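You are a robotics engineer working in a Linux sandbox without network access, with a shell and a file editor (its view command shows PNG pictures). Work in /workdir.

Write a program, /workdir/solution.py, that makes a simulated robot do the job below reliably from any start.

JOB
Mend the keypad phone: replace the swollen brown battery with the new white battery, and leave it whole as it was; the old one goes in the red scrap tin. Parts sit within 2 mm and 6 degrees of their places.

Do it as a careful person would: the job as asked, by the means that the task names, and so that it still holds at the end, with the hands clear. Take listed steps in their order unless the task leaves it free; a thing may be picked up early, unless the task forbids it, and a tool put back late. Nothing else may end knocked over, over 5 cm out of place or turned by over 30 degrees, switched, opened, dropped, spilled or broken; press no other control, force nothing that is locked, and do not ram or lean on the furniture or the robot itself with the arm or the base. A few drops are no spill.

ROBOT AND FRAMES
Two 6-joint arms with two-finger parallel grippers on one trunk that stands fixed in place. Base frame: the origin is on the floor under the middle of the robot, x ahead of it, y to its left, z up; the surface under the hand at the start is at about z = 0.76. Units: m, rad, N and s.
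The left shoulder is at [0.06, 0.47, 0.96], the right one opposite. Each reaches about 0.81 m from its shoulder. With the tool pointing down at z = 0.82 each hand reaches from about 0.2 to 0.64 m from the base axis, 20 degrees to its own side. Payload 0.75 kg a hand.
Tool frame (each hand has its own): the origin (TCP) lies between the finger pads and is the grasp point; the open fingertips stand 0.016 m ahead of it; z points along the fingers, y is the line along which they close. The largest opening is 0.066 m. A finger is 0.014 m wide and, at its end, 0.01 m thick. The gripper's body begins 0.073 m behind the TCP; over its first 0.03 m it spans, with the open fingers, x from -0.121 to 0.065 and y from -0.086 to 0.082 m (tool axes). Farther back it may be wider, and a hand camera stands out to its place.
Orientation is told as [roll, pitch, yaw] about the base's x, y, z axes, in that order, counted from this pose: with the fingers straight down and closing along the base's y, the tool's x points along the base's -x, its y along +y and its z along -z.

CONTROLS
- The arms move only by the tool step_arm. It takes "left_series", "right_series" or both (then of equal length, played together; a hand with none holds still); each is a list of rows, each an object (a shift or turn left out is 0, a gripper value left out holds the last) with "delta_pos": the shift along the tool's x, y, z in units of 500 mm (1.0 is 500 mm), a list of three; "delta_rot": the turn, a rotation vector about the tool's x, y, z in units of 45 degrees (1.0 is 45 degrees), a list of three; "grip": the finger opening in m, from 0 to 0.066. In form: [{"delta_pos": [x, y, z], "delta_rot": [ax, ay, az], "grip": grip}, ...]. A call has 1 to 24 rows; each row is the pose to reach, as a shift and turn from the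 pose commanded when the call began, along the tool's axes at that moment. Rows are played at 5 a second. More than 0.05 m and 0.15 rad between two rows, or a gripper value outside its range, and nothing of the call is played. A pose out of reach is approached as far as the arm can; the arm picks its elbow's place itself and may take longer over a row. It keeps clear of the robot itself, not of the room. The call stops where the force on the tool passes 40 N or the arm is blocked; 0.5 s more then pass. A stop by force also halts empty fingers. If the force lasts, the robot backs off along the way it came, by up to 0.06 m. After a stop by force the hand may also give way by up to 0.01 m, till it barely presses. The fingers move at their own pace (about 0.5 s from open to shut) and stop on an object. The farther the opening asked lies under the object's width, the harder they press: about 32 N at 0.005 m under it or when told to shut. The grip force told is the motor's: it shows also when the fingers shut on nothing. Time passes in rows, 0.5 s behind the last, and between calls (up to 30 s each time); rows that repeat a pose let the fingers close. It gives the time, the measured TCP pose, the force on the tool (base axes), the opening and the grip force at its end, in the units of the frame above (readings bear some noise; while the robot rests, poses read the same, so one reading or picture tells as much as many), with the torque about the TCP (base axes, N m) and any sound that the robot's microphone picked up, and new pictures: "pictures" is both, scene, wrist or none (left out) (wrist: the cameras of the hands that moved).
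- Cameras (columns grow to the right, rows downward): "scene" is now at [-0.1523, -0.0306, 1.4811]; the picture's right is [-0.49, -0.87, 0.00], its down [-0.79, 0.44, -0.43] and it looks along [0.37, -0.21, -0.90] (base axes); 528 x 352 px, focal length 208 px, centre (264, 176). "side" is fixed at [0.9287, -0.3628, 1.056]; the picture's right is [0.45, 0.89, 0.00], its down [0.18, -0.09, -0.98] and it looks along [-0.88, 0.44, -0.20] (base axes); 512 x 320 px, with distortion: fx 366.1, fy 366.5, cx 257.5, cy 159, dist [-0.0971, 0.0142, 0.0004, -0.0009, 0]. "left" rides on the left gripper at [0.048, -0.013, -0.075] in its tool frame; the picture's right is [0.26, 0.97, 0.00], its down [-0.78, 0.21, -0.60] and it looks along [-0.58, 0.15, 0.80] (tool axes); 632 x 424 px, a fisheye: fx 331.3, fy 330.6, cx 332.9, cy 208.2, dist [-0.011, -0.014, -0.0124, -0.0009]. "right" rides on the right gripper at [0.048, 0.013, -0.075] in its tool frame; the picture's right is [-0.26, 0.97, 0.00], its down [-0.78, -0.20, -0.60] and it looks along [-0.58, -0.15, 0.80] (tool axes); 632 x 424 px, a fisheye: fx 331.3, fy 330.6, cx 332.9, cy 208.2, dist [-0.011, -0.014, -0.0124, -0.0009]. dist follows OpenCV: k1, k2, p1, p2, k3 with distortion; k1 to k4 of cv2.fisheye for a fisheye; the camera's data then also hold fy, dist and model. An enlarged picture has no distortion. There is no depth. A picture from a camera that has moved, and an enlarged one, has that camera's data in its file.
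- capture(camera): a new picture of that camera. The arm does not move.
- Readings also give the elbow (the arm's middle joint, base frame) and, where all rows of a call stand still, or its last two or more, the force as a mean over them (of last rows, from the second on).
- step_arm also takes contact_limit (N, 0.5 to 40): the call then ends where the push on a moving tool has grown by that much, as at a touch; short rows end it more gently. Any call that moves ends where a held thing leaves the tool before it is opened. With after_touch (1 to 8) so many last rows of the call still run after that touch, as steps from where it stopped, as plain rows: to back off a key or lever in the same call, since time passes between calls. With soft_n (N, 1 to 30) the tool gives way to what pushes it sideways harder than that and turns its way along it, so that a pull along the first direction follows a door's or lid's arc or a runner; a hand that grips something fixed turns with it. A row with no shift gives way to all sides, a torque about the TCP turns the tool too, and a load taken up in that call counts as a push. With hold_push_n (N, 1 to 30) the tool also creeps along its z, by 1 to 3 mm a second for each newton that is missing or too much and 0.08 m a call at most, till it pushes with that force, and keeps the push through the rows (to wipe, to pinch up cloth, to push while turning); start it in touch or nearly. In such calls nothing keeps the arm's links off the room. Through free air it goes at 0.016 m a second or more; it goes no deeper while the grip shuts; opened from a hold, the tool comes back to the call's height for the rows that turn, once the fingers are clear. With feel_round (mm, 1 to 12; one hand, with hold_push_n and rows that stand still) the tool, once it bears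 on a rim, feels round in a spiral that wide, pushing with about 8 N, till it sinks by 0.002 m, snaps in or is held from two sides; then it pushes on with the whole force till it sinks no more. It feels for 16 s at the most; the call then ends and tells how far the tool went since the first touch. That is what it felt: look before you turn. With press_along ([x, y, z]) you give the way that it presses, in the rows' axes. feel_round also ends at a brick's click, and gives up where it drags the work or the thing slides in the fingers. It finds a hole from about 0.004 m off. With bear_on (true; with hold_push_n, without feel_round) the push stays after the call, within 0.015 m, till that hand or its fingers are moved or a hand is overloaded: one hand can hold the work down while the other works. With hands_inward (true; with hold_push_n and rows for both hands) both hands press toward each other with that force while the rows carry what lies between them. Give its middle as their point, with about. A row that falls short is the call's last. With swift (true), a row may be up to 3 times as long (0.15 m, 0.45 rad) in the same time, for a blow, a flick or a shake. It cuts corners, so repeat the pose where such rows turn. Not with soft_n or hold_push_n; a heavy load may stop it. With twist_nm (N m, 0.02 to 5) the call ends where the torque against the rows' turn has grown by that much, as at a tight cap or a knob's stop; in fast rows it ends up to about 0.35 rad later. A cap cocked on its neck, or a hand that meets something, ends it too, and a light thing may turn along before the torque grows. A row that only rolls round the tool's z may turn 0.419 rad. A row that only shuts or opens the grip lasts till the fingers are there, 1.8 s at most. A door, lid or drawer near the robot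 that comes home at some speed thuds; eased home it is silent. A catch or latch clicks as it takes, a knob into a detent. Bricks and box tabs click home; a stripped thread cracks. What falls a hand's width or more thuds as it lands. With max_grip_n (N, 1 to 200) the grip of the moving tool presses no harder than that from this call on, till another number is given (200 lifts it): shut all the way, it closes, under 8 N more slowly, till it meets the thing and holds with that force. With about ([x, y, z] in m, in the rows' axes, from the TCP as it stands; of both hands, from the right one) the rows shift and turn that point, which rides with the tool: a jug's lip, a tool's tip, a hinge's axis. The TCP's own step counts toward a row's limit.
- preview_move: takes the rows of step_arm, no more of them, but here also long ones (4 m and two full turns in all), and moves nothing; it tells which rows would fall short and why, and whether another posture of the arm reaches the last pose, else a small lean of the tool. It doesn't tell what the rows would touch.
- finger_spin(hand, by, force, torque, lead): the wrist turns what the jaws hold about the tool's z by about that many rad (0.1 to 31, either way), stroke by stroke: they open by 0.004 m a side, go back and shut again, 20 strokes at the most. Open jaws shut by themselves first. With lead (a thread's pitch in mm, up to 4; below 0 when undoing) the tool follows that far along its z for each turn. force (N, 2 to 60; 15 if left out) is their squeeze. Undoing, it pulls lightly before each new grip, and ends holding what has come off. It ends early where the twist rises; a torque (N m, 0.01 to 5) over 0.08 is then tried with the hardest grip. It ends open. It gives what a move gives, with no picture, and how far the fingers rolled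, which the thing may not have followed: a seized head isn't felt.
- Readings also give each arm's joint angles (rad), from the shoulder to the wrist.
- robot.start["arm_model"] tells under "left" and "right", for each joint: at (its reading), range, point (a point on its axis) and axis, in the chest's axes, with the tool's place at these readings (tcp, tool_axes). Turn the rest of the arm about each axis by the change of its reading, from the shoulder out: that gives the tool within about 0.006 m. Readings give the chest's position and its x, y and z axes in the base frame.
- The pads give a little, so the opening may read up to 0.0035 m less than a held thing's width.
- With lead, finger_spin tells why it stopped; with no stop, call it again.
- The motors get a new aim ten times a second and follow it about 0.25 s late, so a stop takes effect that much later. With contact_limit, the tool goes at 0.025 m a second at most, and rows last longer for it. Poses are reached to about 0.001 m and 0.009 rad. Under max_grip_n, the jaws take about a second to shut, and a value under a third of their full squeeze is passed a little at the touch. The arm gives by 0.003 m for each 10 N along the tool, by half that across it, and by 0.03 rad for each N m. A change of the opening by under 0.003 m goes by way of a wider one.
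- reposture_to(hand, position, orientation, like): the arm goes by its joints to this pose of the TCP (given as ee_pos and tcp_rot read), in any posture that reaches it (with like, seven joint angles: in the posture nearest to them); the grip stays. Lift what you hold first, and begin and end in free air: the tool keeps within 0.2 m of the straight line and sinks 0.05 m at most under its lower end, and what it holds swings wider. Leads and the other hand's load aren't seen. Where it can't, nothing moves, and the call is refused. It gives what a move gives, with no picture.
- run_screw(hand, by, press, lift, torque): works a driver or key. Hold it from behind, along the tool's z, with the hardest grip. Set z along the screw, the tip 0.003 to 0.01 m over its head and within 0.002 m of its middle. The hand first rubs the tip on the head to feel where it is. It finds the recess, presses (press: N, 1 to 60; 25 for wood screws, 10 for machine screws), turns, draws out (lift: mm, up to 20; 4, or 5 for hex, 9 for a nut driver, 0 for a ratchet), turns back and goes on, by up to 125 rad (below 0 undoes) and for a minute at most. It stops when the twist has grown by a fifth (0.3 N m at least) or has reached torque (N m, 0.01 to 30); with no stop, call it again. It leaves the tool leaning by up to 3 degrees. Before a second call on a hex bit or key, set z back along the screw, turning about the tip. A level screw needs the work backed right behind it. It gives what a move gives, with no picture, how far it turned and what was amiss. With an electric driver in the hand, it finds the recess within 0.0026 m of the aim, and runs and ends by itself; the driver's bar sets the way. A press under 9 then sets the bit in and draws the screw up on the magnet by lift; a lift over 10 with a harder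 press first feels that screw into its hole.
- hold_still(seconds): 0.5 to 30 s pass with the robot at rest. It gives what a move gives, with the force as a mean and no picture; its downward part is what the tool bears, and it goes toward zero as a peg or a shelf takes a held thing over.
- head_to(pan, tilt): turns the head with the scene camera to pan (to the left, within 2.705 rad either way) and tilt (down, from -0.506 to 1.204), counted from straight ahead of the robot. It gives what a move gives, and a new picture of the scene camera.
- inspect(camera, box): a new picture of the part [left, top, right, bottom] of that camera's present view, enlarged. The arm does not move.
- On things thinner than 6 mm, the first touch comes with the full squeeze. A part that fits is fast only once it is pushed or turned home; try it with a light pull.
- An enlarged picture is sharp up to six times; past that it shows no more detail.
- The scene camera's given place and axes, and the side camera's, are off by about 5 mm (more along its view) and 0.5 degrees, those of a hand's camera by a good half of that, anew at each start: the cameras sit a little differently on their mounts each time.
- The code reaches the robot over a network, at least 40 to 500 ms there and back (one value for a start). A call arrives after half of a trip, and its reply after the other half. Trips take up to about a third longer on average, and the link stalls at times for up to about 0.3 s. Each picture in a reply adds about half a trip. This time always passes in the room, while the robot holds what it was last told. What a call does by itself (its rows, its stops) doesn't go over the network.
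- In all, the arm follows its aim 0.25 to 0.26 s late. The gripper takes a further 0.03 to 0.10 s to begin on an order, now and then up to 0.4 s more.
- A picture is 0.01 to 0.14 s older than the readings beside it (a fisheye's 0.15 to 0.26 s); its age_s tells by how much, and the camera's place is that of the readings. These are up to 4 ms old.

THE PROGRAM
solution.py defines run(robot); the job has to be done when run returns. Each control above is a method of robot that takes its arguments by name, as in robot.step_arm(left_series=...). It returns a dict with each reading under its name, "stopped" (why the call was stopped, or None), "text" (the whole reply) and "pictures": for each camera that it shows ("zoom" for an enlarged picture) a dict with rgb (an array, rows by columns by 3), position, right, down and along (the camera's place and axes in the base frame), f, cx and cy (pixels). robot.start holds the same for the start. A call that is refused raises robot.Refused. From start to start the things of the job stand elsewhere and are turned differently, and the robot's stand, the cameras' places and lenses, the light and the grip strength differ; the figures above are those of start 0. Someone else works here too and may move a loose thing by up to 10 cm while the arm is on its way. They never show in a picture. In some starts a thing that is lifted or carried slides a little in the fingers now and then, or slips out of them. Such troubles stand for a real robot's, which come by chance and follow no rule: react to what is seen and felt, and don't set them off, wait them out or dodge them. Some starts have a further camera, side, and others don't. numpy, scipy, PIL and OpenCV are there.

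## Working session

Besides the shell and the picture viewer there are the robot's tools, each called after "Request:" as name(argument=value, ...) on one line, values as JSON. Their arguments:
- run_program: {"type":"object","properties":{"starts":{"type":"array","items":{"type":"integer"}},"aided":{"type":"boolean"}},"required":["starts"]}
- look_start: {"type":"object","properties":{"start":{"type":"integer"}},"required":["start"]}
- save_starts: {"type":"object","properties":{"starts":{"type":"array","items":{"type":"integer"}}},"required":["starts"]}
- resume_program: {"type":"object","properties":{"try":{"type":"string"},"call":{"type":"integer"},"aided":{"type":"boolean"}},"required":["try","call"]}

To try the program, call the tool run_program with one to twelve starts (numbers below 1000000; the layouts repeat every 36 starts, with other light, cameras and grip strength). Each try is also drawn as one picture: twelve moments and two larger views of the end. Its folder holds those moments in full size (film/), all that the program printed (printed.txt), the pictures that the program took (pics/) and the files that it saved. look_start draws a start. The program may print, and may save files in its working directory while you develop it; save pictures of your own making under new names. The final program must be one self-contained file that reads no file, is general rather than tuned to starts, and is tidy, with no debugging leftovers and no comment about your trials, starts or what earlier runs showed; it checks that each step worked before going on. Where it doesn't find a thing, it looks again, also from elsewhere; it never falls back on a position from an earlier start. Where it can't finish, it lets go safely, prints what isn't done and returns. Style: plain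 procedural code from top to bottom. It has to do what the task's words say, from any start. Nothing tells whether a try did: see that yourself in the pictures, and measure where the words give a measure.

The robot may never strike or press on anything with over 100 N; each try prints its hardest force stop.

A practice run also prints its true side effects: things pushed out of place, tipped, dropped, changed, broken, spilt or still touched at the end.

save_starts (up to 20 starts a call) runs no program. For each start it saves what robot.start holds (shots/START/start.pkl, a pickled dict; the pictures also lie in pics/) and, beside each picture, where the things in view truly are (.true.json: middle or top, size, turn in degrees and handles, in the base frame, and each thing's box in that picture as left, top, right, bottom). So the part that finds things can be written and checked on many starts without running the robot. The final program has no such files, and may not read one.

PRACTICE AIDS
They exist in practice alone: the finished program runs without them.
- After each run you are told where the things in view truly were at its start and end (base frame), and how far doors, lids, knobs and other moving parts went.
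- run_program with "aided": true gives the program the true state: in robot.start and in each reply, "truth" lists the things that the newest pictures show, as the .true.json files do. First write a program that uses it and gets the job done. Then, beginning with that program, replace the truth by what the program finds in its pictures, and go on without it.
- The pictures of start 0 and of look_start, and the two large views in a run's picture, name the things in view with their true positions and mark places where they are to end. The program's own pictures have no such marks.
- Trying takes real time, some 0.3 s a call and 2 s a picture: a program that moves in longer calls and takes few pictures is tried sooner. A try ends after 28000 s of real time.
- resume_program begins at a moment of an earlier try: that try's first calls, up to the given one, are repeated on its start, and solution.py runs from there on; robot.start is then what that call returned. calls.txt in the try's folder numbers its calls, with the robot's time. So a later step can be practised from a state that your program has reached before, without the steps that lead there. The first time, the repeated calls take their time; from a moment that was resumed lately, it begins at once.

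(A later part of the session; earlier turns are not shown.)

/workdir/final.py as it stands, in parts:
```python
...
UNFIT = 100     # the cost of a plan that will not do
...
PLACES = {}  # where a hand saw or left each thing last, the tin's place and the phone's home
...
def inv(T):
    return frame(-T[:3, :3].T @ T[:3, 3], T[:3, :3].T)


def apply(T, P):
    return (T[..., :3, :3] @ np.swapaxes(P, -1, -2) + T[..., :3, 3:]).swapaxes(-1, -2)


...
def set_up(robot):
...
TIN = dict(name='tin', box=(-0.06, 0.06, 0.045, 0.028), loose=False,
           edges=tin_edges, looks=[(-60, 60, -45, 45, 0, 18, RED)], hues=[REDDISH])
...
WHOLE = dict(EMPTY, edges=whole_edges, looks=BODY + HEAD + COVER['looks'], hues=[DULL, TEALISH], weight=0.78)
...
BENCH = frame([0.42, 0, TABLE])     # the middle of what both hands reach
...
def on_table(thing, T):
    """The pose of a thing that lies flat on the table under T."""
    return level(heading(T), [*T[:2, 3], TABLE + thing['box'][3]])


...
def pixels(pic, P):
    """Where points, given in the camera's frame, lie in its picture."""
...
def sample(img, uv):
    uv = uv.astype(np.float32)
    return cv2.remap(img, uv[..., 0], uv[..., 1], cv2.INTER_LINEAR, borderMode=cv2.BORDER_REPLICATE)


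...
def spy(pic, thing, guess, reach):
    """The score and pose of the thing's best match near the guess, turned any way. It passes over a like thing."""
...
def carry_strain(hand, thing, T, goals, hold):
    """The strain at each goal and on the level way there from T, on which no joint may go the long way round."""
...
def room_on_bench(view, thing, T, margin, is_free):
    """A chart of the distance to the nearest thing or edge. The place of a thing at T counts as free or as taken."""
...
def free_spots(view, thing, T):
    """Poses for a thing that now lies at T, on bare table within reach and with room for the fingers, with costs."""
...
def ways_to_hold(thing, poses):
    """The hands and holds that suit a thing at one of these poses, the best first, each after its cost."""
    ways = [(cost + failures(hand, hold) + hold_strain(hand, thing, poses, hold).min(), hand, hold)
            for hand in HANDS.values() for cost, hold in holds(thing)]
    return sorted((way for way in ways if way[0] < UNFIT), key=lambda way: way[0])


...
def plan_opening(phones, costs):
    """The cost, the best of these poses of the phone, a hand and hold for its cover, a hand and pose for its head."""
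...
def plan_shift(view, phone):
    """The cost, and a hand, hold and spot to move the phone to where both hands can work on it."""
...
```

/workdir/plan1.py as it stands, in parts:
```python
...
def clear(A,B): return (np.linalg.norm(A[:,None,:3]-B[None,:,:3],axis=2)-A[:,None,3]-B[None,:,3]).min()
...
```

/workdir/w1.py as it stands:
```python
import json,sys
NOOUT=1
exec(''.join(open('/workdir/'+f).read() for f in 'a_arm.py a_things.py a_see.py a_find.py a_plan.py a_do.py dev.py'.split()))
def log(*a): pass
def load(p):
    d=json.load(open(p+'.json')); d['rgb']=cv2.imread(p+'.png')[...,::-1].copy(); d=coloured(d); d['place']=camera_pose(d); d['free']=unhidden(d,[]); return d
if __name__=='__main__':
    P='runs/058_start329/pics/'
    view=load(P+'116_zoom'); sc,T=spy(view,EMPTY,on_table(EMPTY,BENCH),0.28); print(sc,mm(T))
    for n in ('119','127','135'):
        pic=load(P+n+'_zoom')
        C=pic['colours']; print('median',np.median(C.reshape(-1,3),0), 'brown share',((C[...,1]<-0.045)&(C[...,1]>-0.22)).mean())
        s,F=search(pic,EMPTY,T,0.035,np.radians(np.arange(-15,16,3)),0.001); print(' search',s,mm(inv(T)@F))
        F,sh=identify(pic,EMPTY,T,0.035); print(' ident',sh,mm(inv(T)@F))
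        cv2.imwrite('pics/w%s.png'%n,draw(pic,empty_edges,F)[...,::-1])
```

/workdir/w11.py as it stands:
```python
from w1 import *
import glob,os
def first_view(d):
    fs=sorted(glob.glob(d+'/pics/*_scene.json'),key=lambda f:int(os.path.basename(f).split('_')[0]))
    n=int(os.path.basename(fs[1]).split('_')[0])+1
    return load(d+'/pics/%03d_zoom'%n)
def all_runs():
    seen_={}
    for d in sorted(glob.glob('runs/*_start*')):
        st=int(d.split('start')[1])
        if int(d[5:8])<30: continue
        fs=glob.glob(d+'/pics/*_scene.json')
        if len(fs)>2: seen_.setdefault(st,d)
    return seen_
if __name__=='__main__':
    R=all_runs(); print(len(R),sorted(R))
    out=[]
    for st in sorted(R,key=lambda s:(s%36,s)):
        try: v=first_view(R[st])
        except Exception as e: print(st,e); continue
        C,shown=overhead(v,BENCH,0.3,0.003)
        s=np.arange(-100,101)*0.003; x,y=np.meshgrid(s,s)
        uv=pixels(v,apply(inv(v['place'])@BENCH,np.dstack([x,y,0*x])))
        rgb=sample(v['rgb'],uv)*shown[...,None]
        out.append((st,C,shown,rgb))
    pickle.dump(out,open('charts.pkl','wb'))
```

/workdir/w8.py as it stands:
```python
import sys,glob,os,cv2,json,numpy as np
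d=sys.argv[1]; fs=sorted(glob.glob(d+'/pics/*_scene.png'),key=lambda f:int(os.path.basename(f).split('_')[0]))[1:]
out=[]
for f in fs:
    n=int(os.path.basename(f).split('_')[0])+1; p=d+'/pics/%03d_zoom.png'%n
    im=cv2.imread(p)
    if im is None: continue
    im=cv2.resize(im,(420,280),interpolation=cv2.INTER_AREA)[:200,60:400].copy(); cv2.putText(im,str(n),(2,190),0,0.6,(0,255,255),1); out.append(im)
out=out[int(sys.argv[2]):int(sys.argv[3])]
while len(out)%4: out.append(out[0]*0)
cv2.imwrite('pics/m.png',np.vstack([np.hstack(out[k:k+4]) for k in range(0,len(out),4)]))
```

Request:
run_program(starts=[432,435,438,441,444,445,446,451,456,458,463,465])

```text
start 432: the program ran to its end; ended at 372 s after 164 calls; force stops 0; side effects: none; picture: runs/076_start432/film.png
truly, at the start (base frame, m): black keypad phone middle [0.432, -0.051, 0.768], turned -119.0 degrees; new white battery middle [0.302, -0.066, 0.763], turned 111.0 degrees; teal battery cover middle [0.415, -0.042, 0.772], turned -119.0 degrees; tin top [0.342, -0.183, 0.764], turned -106.0 degrees; battery rest middle [0.295, 0.046, 0.766], turned -96.0 degrees; red scrap tin middle [0.342, -0.183, 0.774], turned -106.0 degrees; charging board middle [0.55, -0.01, 0.763], turned -86.0 degrees; power bank button middle [0.614, -0.145, 0.779], slid to -0.0 (shut 0.0, open 0.002); cordless soldering iron middle [0.692, -0.215, 0.786], turned 0.0 degrees; red opened phone middle [0.535, 0.32, 0.764], turned -90.0 degrees; charger power button middle [0.677, -0.032, 0.785], slid to -0.0 (shut 0.0, open 0.002); soldering iron rest middle [0.674, -0.215, 0.774], turned 0.0 degrees; hot plate dial middle [0.685, 0.172, 0.788], turned to -50.0 degrees (shut -50.0, open 50.0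); wireless power bank middle [0.695, -0.12, 0.769], turned -90.0 degrees; battery charger middle [0.725, 0.0, 0.774], turned -90.0 degrees; charger lid middle [0.737, 0.001, 0.793], turned to -0.0 degrees (shut 0.0, open 105.0)
truly, at the end (base frame, m): black keypad phone middle [0.43, -0.053, 0.768], turned -119.0 degrees; new white battery middle [0.412, -0.043, 0.77], turned -119.0 degrees; teal battery cover middle [0.414, -0.044, 0.772], turned -119.0 degrees; swollen brown battery middle [0.346, -0.186, 0.767], turned 162.0 degrees; tin top [0.348, -0.184, 0.764], turned -106.0 degrees; red scrap tin middle [0.348, -0.184, 0.774], turned -106.0 degrees; red opened phone middle [0.535, 0.32, 0.764], turned -90.0 degrees; battery rest middle [0.295, 0.046, 0.766], turned -96.0 degrees; power bank button middle [0.614, -0.145, 0.779], slid to -0.0 (shut 0.0, open 0.002); cordless soldering iron middle [0.692, -0.215, 0.786], turned 0.0 degrees; hot plate power button middle [0.693, 0.298, 0.791], slid to -0.0 (shut 0.0, open 0.002); gold back cover middle [0.68, 0.405, 0.763], turned -4.0 degrees
truly, parts that move: power bank button slides from 0 (shut) to 2 (open) mm: -0 at the start, -0 to -0 on the way, -0 at the end; charger power button slides from 0 (shut) to 2 (open) mm: -0 at the start, -0 to -0 on the way, -0 at the end; hot plate dial turns from -50 (shut) to 50 (open) degrees: -50 at the start, -50 to -50 on the way, -50 at the end; charger lid turns from 0 (shut) to 105 (open) degrees: -0 at the start, -0 to -0 on the way, -0 at the end; hot plate power button slides from 0 (shut) to 2 (open) mm: -0 at the start, -0 to -0 on the way, -0 at the end
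The phone is mended.

start 435: the program ran to its end; ended at 1036 s after 406 calls; force stops 0; side effects: none; picture: runs/076_start435/film.png
truly, at the start (base frame, m): black keypad phone middle [0.476, -0.069, 0.768], turned -125.0 degrees; new white battery middle [0.531, 0.109, 0.765], turned -51.0 degrees; teal battery cover middle [0.461, -0.058, 0.772], turned -125.0 degrees; tin top [0.384, -0.135, 0.764], turned 55.0 degrees; red scrap tin middle [0.384, -0.135, 0.774], turned 55.0 degrees; battery rest middle [0.557, 0.046, 0.766], turned -111.0 degrees; soldering iron power button middle [0.573, -0.382, 0.796], slid to -0.0 (shut 0.0, open 0.002); charging board middle [0.665, -0.184, 0.763], turned -131.0 degrees; cordless soldering iron middle [0.62, -0.43, 0.786], turned -45.0 degrees
truly, at the end (base frame, m): black keypad phone middle [0.482, -0.064, 0.768], turned -127.0 degrees; new white battery middle [0.466, -0.051, 0.77], turned -127.0 degrees; teal battery cover middle [0.467, -0.053, 0.772], turned -127.0 degrees; swollen brown battery middle [0.392, -0.136, 0.767], turned -13.0 degrees; tin top [0.391, -0.135, 0.764], turned 56.0 degrees; red scrap tin middle [0.391, -0.135, 0.774], turned 56.0 degrees; soldering iron power button middle [0.573, -0.382, 0.796], slid to -0.0 (shut 0.0, open 0.002); cordless soldering iron middle [0.62, -0.43, 0.786], turned -45.0 degrees; power bank button middle [0.614, -0.325, 0.779], slid to -0.0 (shut 0.0, open 0.002); soldering iron rest middle [0.607, -0.416, 0.774], turned -45.0 degrees; wireless power bank middle [0.689, -0.364, 0.769], turned -135.0 degrees
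truly, parts that move: soldering iron power button slides from 0 (shut) to 2 (open) mm: -0 at the start, -0 to -0 on the way, -0 at the end; power bank button slides from 0 (shut) to 2 (open) mm: -0 at the start, -0 to -0 on the way, -0 at the end; charger lid turns from 0 (shut) to 105 (open) degrees: -0 at the start, -0 to -0 on the way, -0 at the end; hot plate dial turns from -50 (shut) to 50 (open) degrees: -50 at the start, -50 to -50 on the way, -50 at the end; charger power button slides from 0 (shut) to 2 (open) mm: -0 at the start, -0 to -0 on the way, -0 at the end; hot plate power button slides from 0 (shut) to 2 (open) mm: -0 at the start, -0 to -0 on the way, -0 at the end
Setback: the new battery is out of reach
Setback: the new battery is too far off for the left arm
Setback: the new battery is not where it was
The phone is mended.

start 438: the program ran to its end; ended at 484 s after 224 calls; force stops 0; side effects: none; picture: runs/076_start438/film.png
truly, at the start (base frame, m): black keypad phone middle [0.365, -0.085, 0.768], turned -86.0 degrees; new white battery middle [0.382, 0.06, 0.766], turned -96.0 degrees; teal battery cover middle [0.346, -0.087, 0.772], turned -86.0 degrees; tin top [0.357, -0.183, 0.764], turned -86.0 degrees; battery rest middle [0.333, 0.084, 0.766], turned -86.0 degrees; red scrap tin middle [0.357, -0.183, 0.774], turned -86.0 degrees; charging board middle [0.6, -0.01, 0.763], turned -86.0 degrees; red opened phone middle [0.585, 0.32, 0.764], turned -90.0 degrees
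truly, at the end (base frame, m): black keypad phone middle [0.363, -0.083, 0.768], turned -85.0 degrees; new white battery middle [0.343, -0.084, 0.77], turned -85.0 degrees; teal battery cover middle [0.345, -0.085, 0.772], turned -85.0 degrees; swollen brown battery middle [0.351, -0.181, 0.767], turned 162.0 degrees; tin top [0.353, -0.18, 0.764], turned -86.0 degrees; red scrap tin middle [0.353, -0.18, 0.774], turned -86.0 degrees; battery rest middle [0.333, 0.084, 0.766], turned -86.0 degrees; red opened phone middle [0.585, 0.32, 0.764], turned -90.0 degrees
truly, parts that move: power bank button slides from 0 (shut) to 2 (open) mm: -0 at the start, -0 to -0 on the way, -0 at the end; charger power button slides from 0 (shut) to 2 (open) mm: -0 at the start, -0 to -0 on the way, -0 at the end; charger lid turns from 0 (shut) to 105 (open) degrees: -0 at the start, -0 to -0 on the way, -0 at the end; hot plate dial turns from -50 (shut) to 50 (open) degrees: -50 at the start, -50 to -50 on the way, -50 at the end; hot plate power button slides from 0 (shut) to 2 (open) mm: -0 at the start, -0 to -0 on the way, -0 at the end
The phone is mended.

start 441: the program ran to its end; ended at 493 s after 222 calls; force stops 0; side effects: none; picture: runs/076_start441/film.png
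truly, at the start (base frame, m): black keypad phone middle [0.393, -0.058, 0.768], turned -101.0 degrees; new white battery middle [0.433, 0.087, 0.766], turned -147.0 degrees; teal battery cover middle [0.375, -0.055, 0.772], turned -101.0 degrees; tin top [0.327, -0.176, 0.764], turned -77.0 degrees; red scrap tin middle [0.327, -0.176, 0.774], turned -77.0 degrees; power bank button middle [0.614, -0.145, 0.779], slid to -0.0 (shut 0.0, open 0.002); battery rest middle [0.395, 0.058, 0.766], turned -62.0 degrees; charging board middle [0.55, -0.01, 0.763], turned -86.0 degrees; cordless soldering iron middle [0.692, -0.215, 0.786], turned 0.0 degrees; soldering iron rest middle [0.674, -0.215, 0.774], turned 0.0 degrees; wireless power bank middle [0.695, -0.12, 0.769], turned -90.0 degrees
truly, at the end (base frame, m): black keypad phone middle [0.39, -0.062, 0.768], turned -102.0 degrees; new white battery middle [0.37, -0.058, 0.77], turned -102.0 degrees; teal battery cover middle [0.372, -0.058, 0.772], turned -102.0 degrees; swollen brown battery middle [0.325, -0.176, 0.767], turned 171.0 degrees; tin top [0.322, -0.175, 0.764], turned -77.0 degrees; red scrap tin middle [0.322, -0.175, 0.774], turned -77.0 degrees; red opened phone middle [0.535, 0.32, 0.764], turned -90.0 degrees; battery rest middle [0.395, 0.058, 0.766], turned -62.0 degrees; power bank button middle [0.614, -0.145, 0.779], slid to -0.0 (shut 0.0, open 0.002); cordless soldering iron middle [0.692, -0.215, 0.786], turned 0.0 degrees; hot plate power button middle [0.693, 0.298, 0.791], slid to -0.0 (shut 0.0, open 0.002); gold back cover middle [0.68, 0.405, 0.763], turned -4.0 degrees
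truly, parts that move: power bank button slides from 0 (shut) to 2 (open) mm: -0 at the start, -0 to -0 on the way, -0 at the end; hot plate power button slides from 0 (shut) to 2 (open) mm: -0 at the start, -0 to -0 on the way, -0 at the end; soldering iron power button slides from 0 (shut) to 2 (open) mm: -0 at the start, -0 to -0 on the way, -0 at the end; charger power button slides from 0 (shut) to 2 (open) mm: -0 at the start, -0 to -0 on the way, -0 at the end; charger lid turns from 0 (shut) to 105 (open) degrees: -0 at the start, -0 to -0 on the way, -0 at the end; hot plate dial turns from -50 (shut) to 50 (open) degrees: -50 at the start, -50 to -50 on the way, -50 at the end
Setback: the new battery is not where it was
The phone is mended.

start 444: the program ran to its end; ended at 480 s after 220 calls; force stops 0; side effects: none; picture: runs/076_start444/film.png
truly, at the start (base frame, m): black keypad phone middle [0.471, -0.179, 0.768], turned -64.0 degrees; new white battery middle [0.436, -0.1, 0.763], turned -38.0 degrees; teal battery cover middle [0.454, -0.187, 0.772], turned -64.0 degrees; tin top [0.31, -0.144, 0.764], turned -1.0 degrees; battery rest middle [0.318, 0.05, 0.766], turned -91.0 degrees; red scrap tin middle [0.31, -0.144, 0.774], turned -1.0 degrees; charging board middle [0.6, -0.01, 0.763], turned -86.0 degrees; power bank button middle [0.664, -0.145, 0.779], slid to -0.0 (shut 0.0, open 0.002)
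truly, at the end (base frame, m): black keypad phone middle [0.463, -0.172, 0.768], turned -56.0 degrees; new white battery middle [0.446, -0.183, 0.77], turned -56.0 degrees; teal battery cover middle [0.448, -0.182, 0.772], turned -56.0 degrees; swollen brown battery middle [0.312, -0.138, 0.767], turned -90.0 degrees; tin top [0.312, -0.137, 0.764], turned -1.0 degrees; red scrap tin middle [0.312, -0.137, 0.774], turned -1.0 degrees; red opened phone middle [0.585, 0.32, 0.764], turned -90.0 degrees; battery rest middle [0.318, 0.05, 0.766], turned -91.0 degrees
truly, parts that move: power bank button slides from 0 (shut) to 2 (open) mm: -0 at the start, -0 to -0 on the way, -0 at the end; soldering iron power button slides from 0 (shut) to 2 (open) mm: -0 at the start, -0 to -0 on the way, -0 at the end; charger power button slides from 0 (shut) to 2 (open) mm: -0 at the start, -0 to -0 on the way, -0 at the end; charger lid turns from 0 (shut) to 105 (open) degrees: -0 at the start, -0 to -0 on the way, -0 at the end; hot plate dial turns from -50 (shut) to 50 (open) degrees: -50 at the start, -50 to -50 on the way, -50 at the end; hot plate power button slides from 0 (shut) to 2 (open) mm: -0 at the start, -0 to -0 on the way, -0 at the end
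The phone is mended.

start 445: the program ran to its end; ended at 845 s after 319 calls; force stops 0; side effects: none; picture: runs/076_start445/film.png
truly, at the start (base frame, m): black keypad phone middle [0.504, 0.058, 0.768], turned -91.0 degrees; new white battery middle [0.353, 0.076, 0.763], turned -113.0 degrees; teal battery cover middle [0.485, 0.059, 0.772], turned -91.0 degrees; tin top [0.439, -0.074, 0.764], turned 166.0 degrees; red scrap tin middle [0.439, -0.074, 0.774], turned 166.0 degrees; battery rest middle [0.456, 0.161, 0.766], turned -110.0 degrees; charging board middle [0.65, 0.09, 0.763], turned -86.0 degrees; power bank button middle [0.714, -0.045, 0.779], slid to -0.0 (shut 0.0, open 0.002); soldering iron power button middle [0.725, -0.115, 0.796], slid to -0.0 (shut 0.0, open 0.002)
truly, at the end (base frame, m): black keypad phone middle [0.513, 0.064, 0.768], turned -90.0 degrees; new white battery middle [0.493, 0.064, 0.77], turned -90.0 degrees; teal battery cover middle [0.495, 0.064, 0.772], turned -90.0 degrees; swollen brown battery middle [0.463, -0.078, 0.767], turned -150.0 degrees; tin top [0.45, -0.08, 0.764], turned 165.0 degrees; battery rest middle [0.456, 0.161, 0.766], turned -110.0 degrees; red scrap tin middle [0.45, -0.08, 0.774], turned 165.0 degrees; red opened phone middle [0.635, 0.42, 0.764], turned -90.0 degrees
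truly, parts that move: power bank button slides from 0 (shut) to 2 (open) mm: -0 at the start, -0 to -0 on the way, -0 at the end; soldering iron power button slides from 0 (shut) to 2 (open) mm: -0 at the start, -0 to -0 on the way, -0 at the end; charger lid turns from 0 (shut) to 105 (open) degrees: -0 at the start, -0 to -0 on the way, -0 at the end; hot plate dial turns from -50 (shut) to 50 (open) degrees: -50 at the start, -50 to -50 on the way, -50 at the end; charger power button slides from 0 (shut) to 2 (open) mm: -0 at the start, -0 to -0 on the way, -0 at the end; hot plate power button slides from 0 (shut) to 2 (open) mm: -0 at the start, -0 to -0 on the way, -0 at the end
Setback: the left hand is held up over the new battery
Setback: the left hand is held up over the new battery
Setback: the phone is not where it was
The phone is mended.

start 446: the program ran to its end; ended at 229 s after 54 calls; force stops 0; side effects: none; picture: runs/076_start446/film.png
truly, at the start (base frame, m): black keypad phone middle [0.5, -0.063, 0.768], turned -130.0 degrees; new white battery middle [0.539, 0.12, 0.765], turned 15.0 degrees; teal battery cover middle [0.486, -0.051, 0.772], turned -130.0 degrees; tin top [0.463, -0.217, 0.764], turned -129.0 degrees; red scrap tin middle [0.463, -0.217, 0.774], turned -129.0 degrees; battery rest middle [0.559, 0.051, 0.766], turned -134.0 degrees; power bank button middle [0.614, -0.325, 0.779], slid to -0.0 (shut 0.0, open 0.002); charging board middle [0.665, -0.184, 0.763], turned -131.0 degrees; cordless soldering iron middle [0.62, -0.43, 0.786], turned -45.0 degrees
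truly, at the end (base frame, m): black keypad phone middle [0.5, -0.063, 0.768], turned -130.0 degrees; new white battery middle [0.539, 0.12, 0.765], turned 15.0 degrees; teal battery cover middle [0.486, -0.051, 0.772], turned -130.0 degrees; tin top [0.463, -0.217, 0.764], turned -129.0 degrees; red scrap tin middle [0.463, -0.217, 0.774], turned -129.0 degrees; soldering iron power button middle [0.573, -0.382, 0.796], slid to -0.0 (shut 0.0, open 0.002); cordless soldering iron middle [0.62, -0.43, 0.786], turned -45.0 degrees; power bank button middle [0.614, -0.325, 0.779], slid to -0.0 (shut 0.0, open 0.002); soldering iron rest middle [0.607, -0.416, 0.774], turned -45.0 degrees; wireless power bank middle [0.689, -0.364, 0.769], turned -135.0 degrees
truly, parts that move: power bank button slides from 0 (shut) to 2 (open) mm: -0 at the start, -0 to -0 on the way, -0 at the end; soldering iron power button slides from 0 (shut) to 2 (open) mm: -0 at the start, -0 to -0 on the way, -0 at the end
Setback: the phone is out of reach
Setback: the phone is out of reach
Setback: the phone is out of reach
Setback: the phone is out of reach
Setback: the phone is out of reach
Setback: the phone is out of reach
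Setback: the phone is out of reach
Setback: the phone is out of reach
Setback: the phone is out of reach
Setback: the phone is out of reach
Setback: the phone is out of reach
Setback: the phone is out of reach
Setback: the phone is out of reach
Setback: the phone is out of reach
Setback: the phone is out of reach
Setback: the phone is out of reach
Setback: the phone is out of reach
Setback: the phone is out of reach
Setback: the phone is out of reach
Setback: the phone is out of reach
Setback: the phone is out of reach
Setback: the phone is out of reach
Setback: the phone is out of reach
Setback: the phone is out of reach
Not done: taking the cover off, putting the old battery in the tin, fitting the new battery, leaving the phone closed and in its place, making sure that the old battery is still in the tin

start 451: the program ran to its end; ended at 560 s after 231 calls; force stops 0; side effects: none; picture: runs/076_start451/film.png
truly, at the start (base frame, m): black keypad phone middle [0.406, 0.013, 0.768], turned -81.0 degrees; new white battery middle [0.317, -0.119, 0.763], turned -37.0 degrees; teal battery cover middle [0.387, 0.01, 0.772], turned -81.0 degrees; tin top [0.485, -0.092, 0.764], turned -92.0 degrees; battery rest middle [0.404, 0.121, 0.766], turned -101.0 degrees; red scrap tin middle [0.485, -0.092, 0.774], turned -92.0 degrees; charging board middle [0.6, 0.04, 0.763], turned -86.0 degrees; red opened phone middle [0.585, 0.37, 0.764], turned -90.0 degrees; power bank button middle [0.664, -0.095, 0.779], slid to -0.0 (shut 0.0, open 0.002)
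truly, at the end (base frame, m): black keypad phone middle [0.407, 0.011, 0.768], turned -81.0 degrees; new white battery middle [0.387, 0.007, 0.77], turned -81.0 degrees; teal battery cover middle [0.388, 0.008, 0.772], turned -81.0 degrees; swollen brown battery middle [0.489, -0.092, 0.767], turned -26.0 degrees; tin top [0.489, -0.095, 0.764], turned -92.0 degrees; battery rest middle [0.404, 0.121, 0.766], turned -101.0 degrees; red opened phone middle [0.585, 0.37, 0.764], turned -90.0 degrees; red scrap tin middle [0.489, -0.095, 0.774], turned -92.0 degrees
truly, parts that move: power bank button slides from 0 (shut) to 2 (open) mm: -0 at the start, -0 to -0 on the way, -0 at the end; soldering iron power button slides from 0 (shut) to 2 (open) mm: -0 at the start, -0 to -0 on the way, -0 at the end; charger lid turns from 0 (shut) to 105 (open) degrees: -0 at the start, -0 to -0 on the way, -0 at the end; hot plate dial turns from -50 (shut) to 50 (open) degrees: -50 at the start, -50 to -50 on the way, -50 at the end; charger power button slides from 0 (shut) to 2 (open) mm: -0 at the start, -0 to -0 on the way, -0 at the end
The phone is mended.

start 456: the program ran to its end; ended at 683 s after 263 calls; force stops 0; side effects: none; picture: runs/076_start456/film.png
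truly, at the start (base frame, m): black keypad phone middle [0.396, 0.056, 0.768], turned -94.0 degrees; new white battery middle [0.515, 0.035, 0.763], turned 139.0 degrees; teal battery cover middle [0.377, 0.057, 0.772], turned -94.0 degrees; tin top [0.428, -0.086, 0.764], turned -69.0 degrees; red scrap tin middle [0.428, -0.086, 0.774], turned -69.0 degrees; battery rest middle [0.409, 0.168, 0.766], turned -106.0 degrees; red opened phone middle [0.635, 0.42, 0.764], turned -90.0 degrees; charging board middle [0.65, 0.09, 0.763], turned -86.0 degrees; hot plate dial middle [0.785, 0.272, 0.788], turned to -50.0 degrees (shut -50.0, open 50.0); hot plate power button middle [0.793, 0.398, 0.791], slid to -0.0 (shut 0.0, open 0.002); power bank button middle [0.714, -0.045, 0.779], slid to -0.0 (shut 0.0, open 0.002); soldering iron power button middle [0.725, -0.115, 0.796], slid to -0.0 (shut 0.0, open 0.002); screen hot plate middle [0.85, 0.33, 0.796], turned -90.0 degrees
truly, at the end (base frame, m): black keypad phone middle [0.394, 0.055, 0.768], turned -95.0 degrees; new white battery middle [0.374, 0.056, 0.77], turned -95.0 degrees; teal battery cover middle [0.375, 0.057, 0.772], turned -95.0 degrees; swollen brown battery middle [0.429, -0.081, 0.767], turned 19.0 degrees; tin top [0.428, -0.085, 0.764], turned -69.0 degrees; battery rest middle [0.409, 0.168, 0.766], turned -106.0 degrees; red scrap tin middle [0.428, -0.085, 0.774], turned -69.0 degrees; red opened phone middle [0.635, 0.42, 0.764], turned -90.0 degrees
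truly, parts that move: hot plate dial turns from -50 (shut) to 50 (open) degrees: -50 at the start, -50 to -50 on the way, -50 at the end; hot plate power button slides from 0 (shut) to 2 (open) mm: -0 at the start, -0 to -0 on the way, -0 at the end; power bank button slides from 0 (shut) to 2 (open) mm: -0 at the start, -0 to -0 on the way, -0 at the end; soldering iron power button slides from 0 (shut) to 2 (open) mm: -0 at the start, -0 to -0 on the way, -0 at the end; charger lid turns from 0 (shut) to 105 (open) degrees: -0 at the start, -0 to -0 on the way, -0 at the end; charger power button slides from 0 (shut) to 2 (open) mm: -0 at the start, -0 to -0 on the way, -0 at the end
The phone is mended.

start 458: the program ran to its end; ended at 527 s after 221 calls; force stops 0; side effects: none; picture: runs/076_start458/film.png
truly, at the start (base frame, m): black keypad phone middle [0.49, -0.049, 0.768], turned -83.0 degrees; new white battery middle [0.302, 0.05, 0.771], turned -95.0 degrees; teal battery cover middle [0.471, -0.051, 0.772], turned -83.0 degrees; tin top [0.312, -0.099, 0.764], turned 27.0 degrees; red scrap tin middle [0.312, -0.099, 0.774], turned 27.0 degrees; battery rest middle [0.334, 0.063, 0.766], turned -73.0 degrees; charging board middle [0.6, 0.04, 0.763], turned -86.0 degrees; power bank button middle [0.664, -0.095, 0.779], slid to -0.0 (shut 0.0, open 0.002); cordless soldering iron middle [0.743, -0.165, 0.786], turned 0.0 degrees
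truly, at the end (base frame, m): black keypad phone middle [0.482, -0.046, 0.768], turned -81.0 degrees; new white battery middle [0.463, -0.049, 0.77], turned -81.0 degrees; teal battery cover middle [0.464, -0.049, 0.772], turned -80.0 degrees; swollen brown battery middle [0.314, -0.103, 0.767], turned -63.0 degrees; tin top [0.315, -0.1, 0.764], turned 27.0 degrees; red scrap tin middle [0.315, -0.1, 0.774], turned 27.0 degrees; red opened phone middle [0.585, 0.37, 0.764], turned -90.0 degrees; battery rest middle [0.334, 0.063, 0.766], turned -73.0 degrees
truly, parts that move: power bank button slides from 0 (shut) to 2 (open) mm: -0 at the start, -0 to -0 on the way, -0 at the end; charger power button slides from 0 (shut) to 2 (open) mm: -0 at the start, -0 to -0 on the way, -0 at the end; charger lid turns from 0 (shut) to 105 (open) degrees: -0 at the start, -0 to -0 on the way, -0 at the end; hot plate dial turns from -50 (shut) to 50 (open) degrees: -50 at the start, -50 to -50 on the way, -50 at the end
The phone is mended.

start 463: the program ran to its end; ended at 596 s after 265 calls; force stops 0; side effects: none; picture: runs/076_start463/film.png
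truly, at the start (base frame, m): black keypad phone middle [0.412, -0.07, 0.768], turned -83.0 degrees; new white battery middle [0.503, 0.062, 0.769], turned 47.0 degrees; teal battery cover middle [0.394, -0.072, 0.772], turned -83.0 degrees; tin top [0.491, -0.186, 0.764], turned -80.0 degrees; battery rest middle [0.474, 0.09, 0.766], turned -59.0 degrees; red scrap tin middle [0.491, -0.186, 0.774], turned -80.0 degrees; charging board middle [0.65, -0.01, 0.763], turned -86.0 degrees; red opened phone middle [0.635, 0.32, 0.764], turned -90.0 degrees
truly, at the end (base frame, m): black keypad phone middle [0.411, -0.072, 0.768], turned -82.0 degrees; new white battery middle [0.391, -0.075, 0.77], turned -82.0 degrees; teal battery cover middle [0.393, -0.074, 0.772], turned -82.0 degrees; swollen brown battery middle [0.496, -0.185, 0.767], turned 168.0 degrees; tin top [0.491, -0.186, 0.764], turned -80.0 degrees; red scrap tin middle [0.491, -0.186, 0.774], turned -80.0 degrees; battery rest middle [0.474, 0.09, 0.766], turned -59.0 degrees; red opened phone middle [0.635, 0.32, 0.764], turned -90.0 degrees
truly, parts that move: power bank button slides from 0 (shut) to 2 (open) mm: -0 at the start, -0 to -0 on the way, -0 at the end; charger lid turns from 0 (shut) to 105 (open) degrees: -0 at the start, -0 to -0 on the way, -0 at the end; hot plate dial turns from -50 (shut) to 50 (open) degrees: -50 at the start, -50 to -50 on the way, -50 at the end; hot plate power button slides from 0 (shut) to 2 (open) mm: -0 at the start, -0 to -0 on the way, -0 at the end
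Setback: the new battery lies otherwise than it seemed
The phone is mended.

start 465: the program ran to its end; ended at 463 s after 232 calls; force stops 0; side effects: none; picture: runs/076_start465/film.png
truly, at the start (base frame, m): black keypad phone middle [0.463, -0.058, 0.768], turned -140.0 degrees; new white battery middle [0.492, 0.078, 0.763], turned 145.0 degrees; teal battery cover middle [0.451, -0.044, 0.772], turned -140.0 degrees; tin top [0.407, -0.167, 0.764], turned -115.0 degrees; battery rest middle [0.569, 0.027, 0.766], turned -110.0 degrees; red scrap tin middle [0.407, -0.167, 0.774], turned -115.0 degrees; soldering iron power button middle [0.573, -0.382, 0.796], slid to -0.0 (shut 0.0, open 0.002)
truly, at the end (base frame, m): black keypad phone middle [0.466, -0.054, 0.768], turned -137.0 degrees; new white battery middle [0.453, -0.04, 0.77], turned -137.0 degrees; teal battery cover middle [0.454, -0.041, 0.772], turned -137.0 degrees; swollen brown battery middle [0.414, -0.164, 0.767], turned 174.0 degrees; tin top [0.41, -0.164, 0.764], turned -117.0 degrees; red scrap tin middle [0.41, -0.164, 0.774], turned -117.0 degrees; soldering iron power button middle [0.573, -0.382, 0.796], slid to -0.0 (shut 0.0, open 0.002); cordless soldering iron middle [0.621, -0.429, 0.786], turned -45.0 degrees; power bank button middle [0.615, -0.324, 0.779], slid to -0.0 (shut 0.0, open 0.002); soldering iron rest middle [0.607, -0.416, 0.774], turned -45.0 degrees; wireless power bank middle [0.69, -0.364, 0.769], turned -135.0 degrees
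truly, parts that move: soldering iron power button slides from 0 (shut) to 2 (open) mm: -0 at the start, -0 to -0 on the way, -0 at the end; power bank button slides from 0 (shut) to 2 (open) mm: -0 at the start, -0 to -0 on the way, -0 at the end; charger lid turns from 0 (shut) to 105 (open) degrees: -0 at the start, -0 to -0 on the way, -0 at the end; hot plate dial turns from -50 (shut) to 50 (open) degrees: -50 at the start, -50 to -50 on the way, -50 at the end
The phone is mended.
```

```bash
cd /workdir && export OMP_NUM_THREADS=1 && cat > w21.py <<'EOF'
from w11 import *
class R: start=pickle.load(open('runs/069_start350/log.pkl','rb'))[0][2]
set_up(R)
ims=[]
for d in sys.argv[1:]:
    view=first_view('runs/'+d); PLACES.clear()
    PLACES['tin']=spy(view,TIN,on_table(TIN,BENCH),0.28)[1]; s,phone=spy(view,WHOLE,on_table(WHOLE,BENCH),0.28)
    spots,costs=free_spots(view,WHOLE,phone)
    W=ways_to_hold(WHOLE,phone)
    sh=plan_shift(view,phone)
    print(d,round(s,2),mm(phone)[[0,1,5]],'open',plan_opening(phone[None],0)[0],'fit spots',(costs<UNFIT).sum(),'ways',[(round(c,2),h['name'],hd(o)) for c,h,o in W[:6]],'shift',sh[0],[mm(x)[[0,1,5]] for x in sh[3:]])
    ok=costs<UNFIT
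    t,*pl=plan_opening(spots[ok],costs[ok]); print('   best spot regardless of the way there',t,[mm(x)[[0,1,5]] for x in pl[:1]])
    for c,h,o in W[:8]:
        mv=costs+0.5*(c+carry_strain(h,WHOLE,phone,spots,o)); k=mv<UNFIT/2
        if k.any(): t,*pl=plan_opening(spots[k],mv[k]); print('   ',round(c,2),h['name'],hd(o),k.sum(),t,[mm(x)[[0,1,5]] for x in pl[:1]])
    s=np.arange(-100,101)*0.003; x,y=np.meshgrid(s,s)
    uv=pixels(view,apply(inv(view['place'])@BENCH,np.dstack([x,y,0*x])))
    im=np.clip(sample(view['rgb'],uv)*1.5,0,255).astype(np.uint8)[...,::-1].copy()
    b=room_on_bench(view,WHOLE,phone,0.012,True)>0
    im[b]=(0.7*im[b]+0.3*np.array([0,255,0])).astype(np.uint8)
    ims.append(cv2.resize(np.ascontiguousarray(im.transpose(1,0,2)[::-1,::-1]),None,fx=2,fy=2))
cv2.imwrite('pics/m0.png',np.hstack(ims))
EOF
python3 w21.py 076_start446 074_start410 072_start374; python3 w8.py runs/076_start445 0 24
```

```text
076_start446 0.69 [504.8  -56.16 -42.  ] open 100 fit spots 950 ways [] shift 100 []
   best spot regardless of the way there 0.5644861261073563 [array([470. , -15. , -64.5])]
074_start410 0.68 [485.36 -47.46 -39.  ] open 1.7679456908646154 fit spots 1171 ways [(np.float64(3.06), 'left', 'n-0.60@15')] shift 2.164875625544567 [array([455., -15., -84.])]
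   best spot regardless of the way there 0.5404260088331686 [array([455., -15., -84.])]
    3.06 left n-0.60@15 212 2.164875625544567 [array([455., -15., -84.])]
072_start374 0.69 [493.24 -59.84 -39.  ] open 100 fit spots 1160 ways [(np.float64(3.89), 'left', 'n-0.60@15')] shift 2.7173800104191734 [array([425., -60., -39.])]
   best spot regardless of the way there 0.6010431485352666 [array([455. , -60. ,  73.5])]
    3.89 left n-0.60@15 170 2.7173800104191734 [array([425., -60., -39.])]
```

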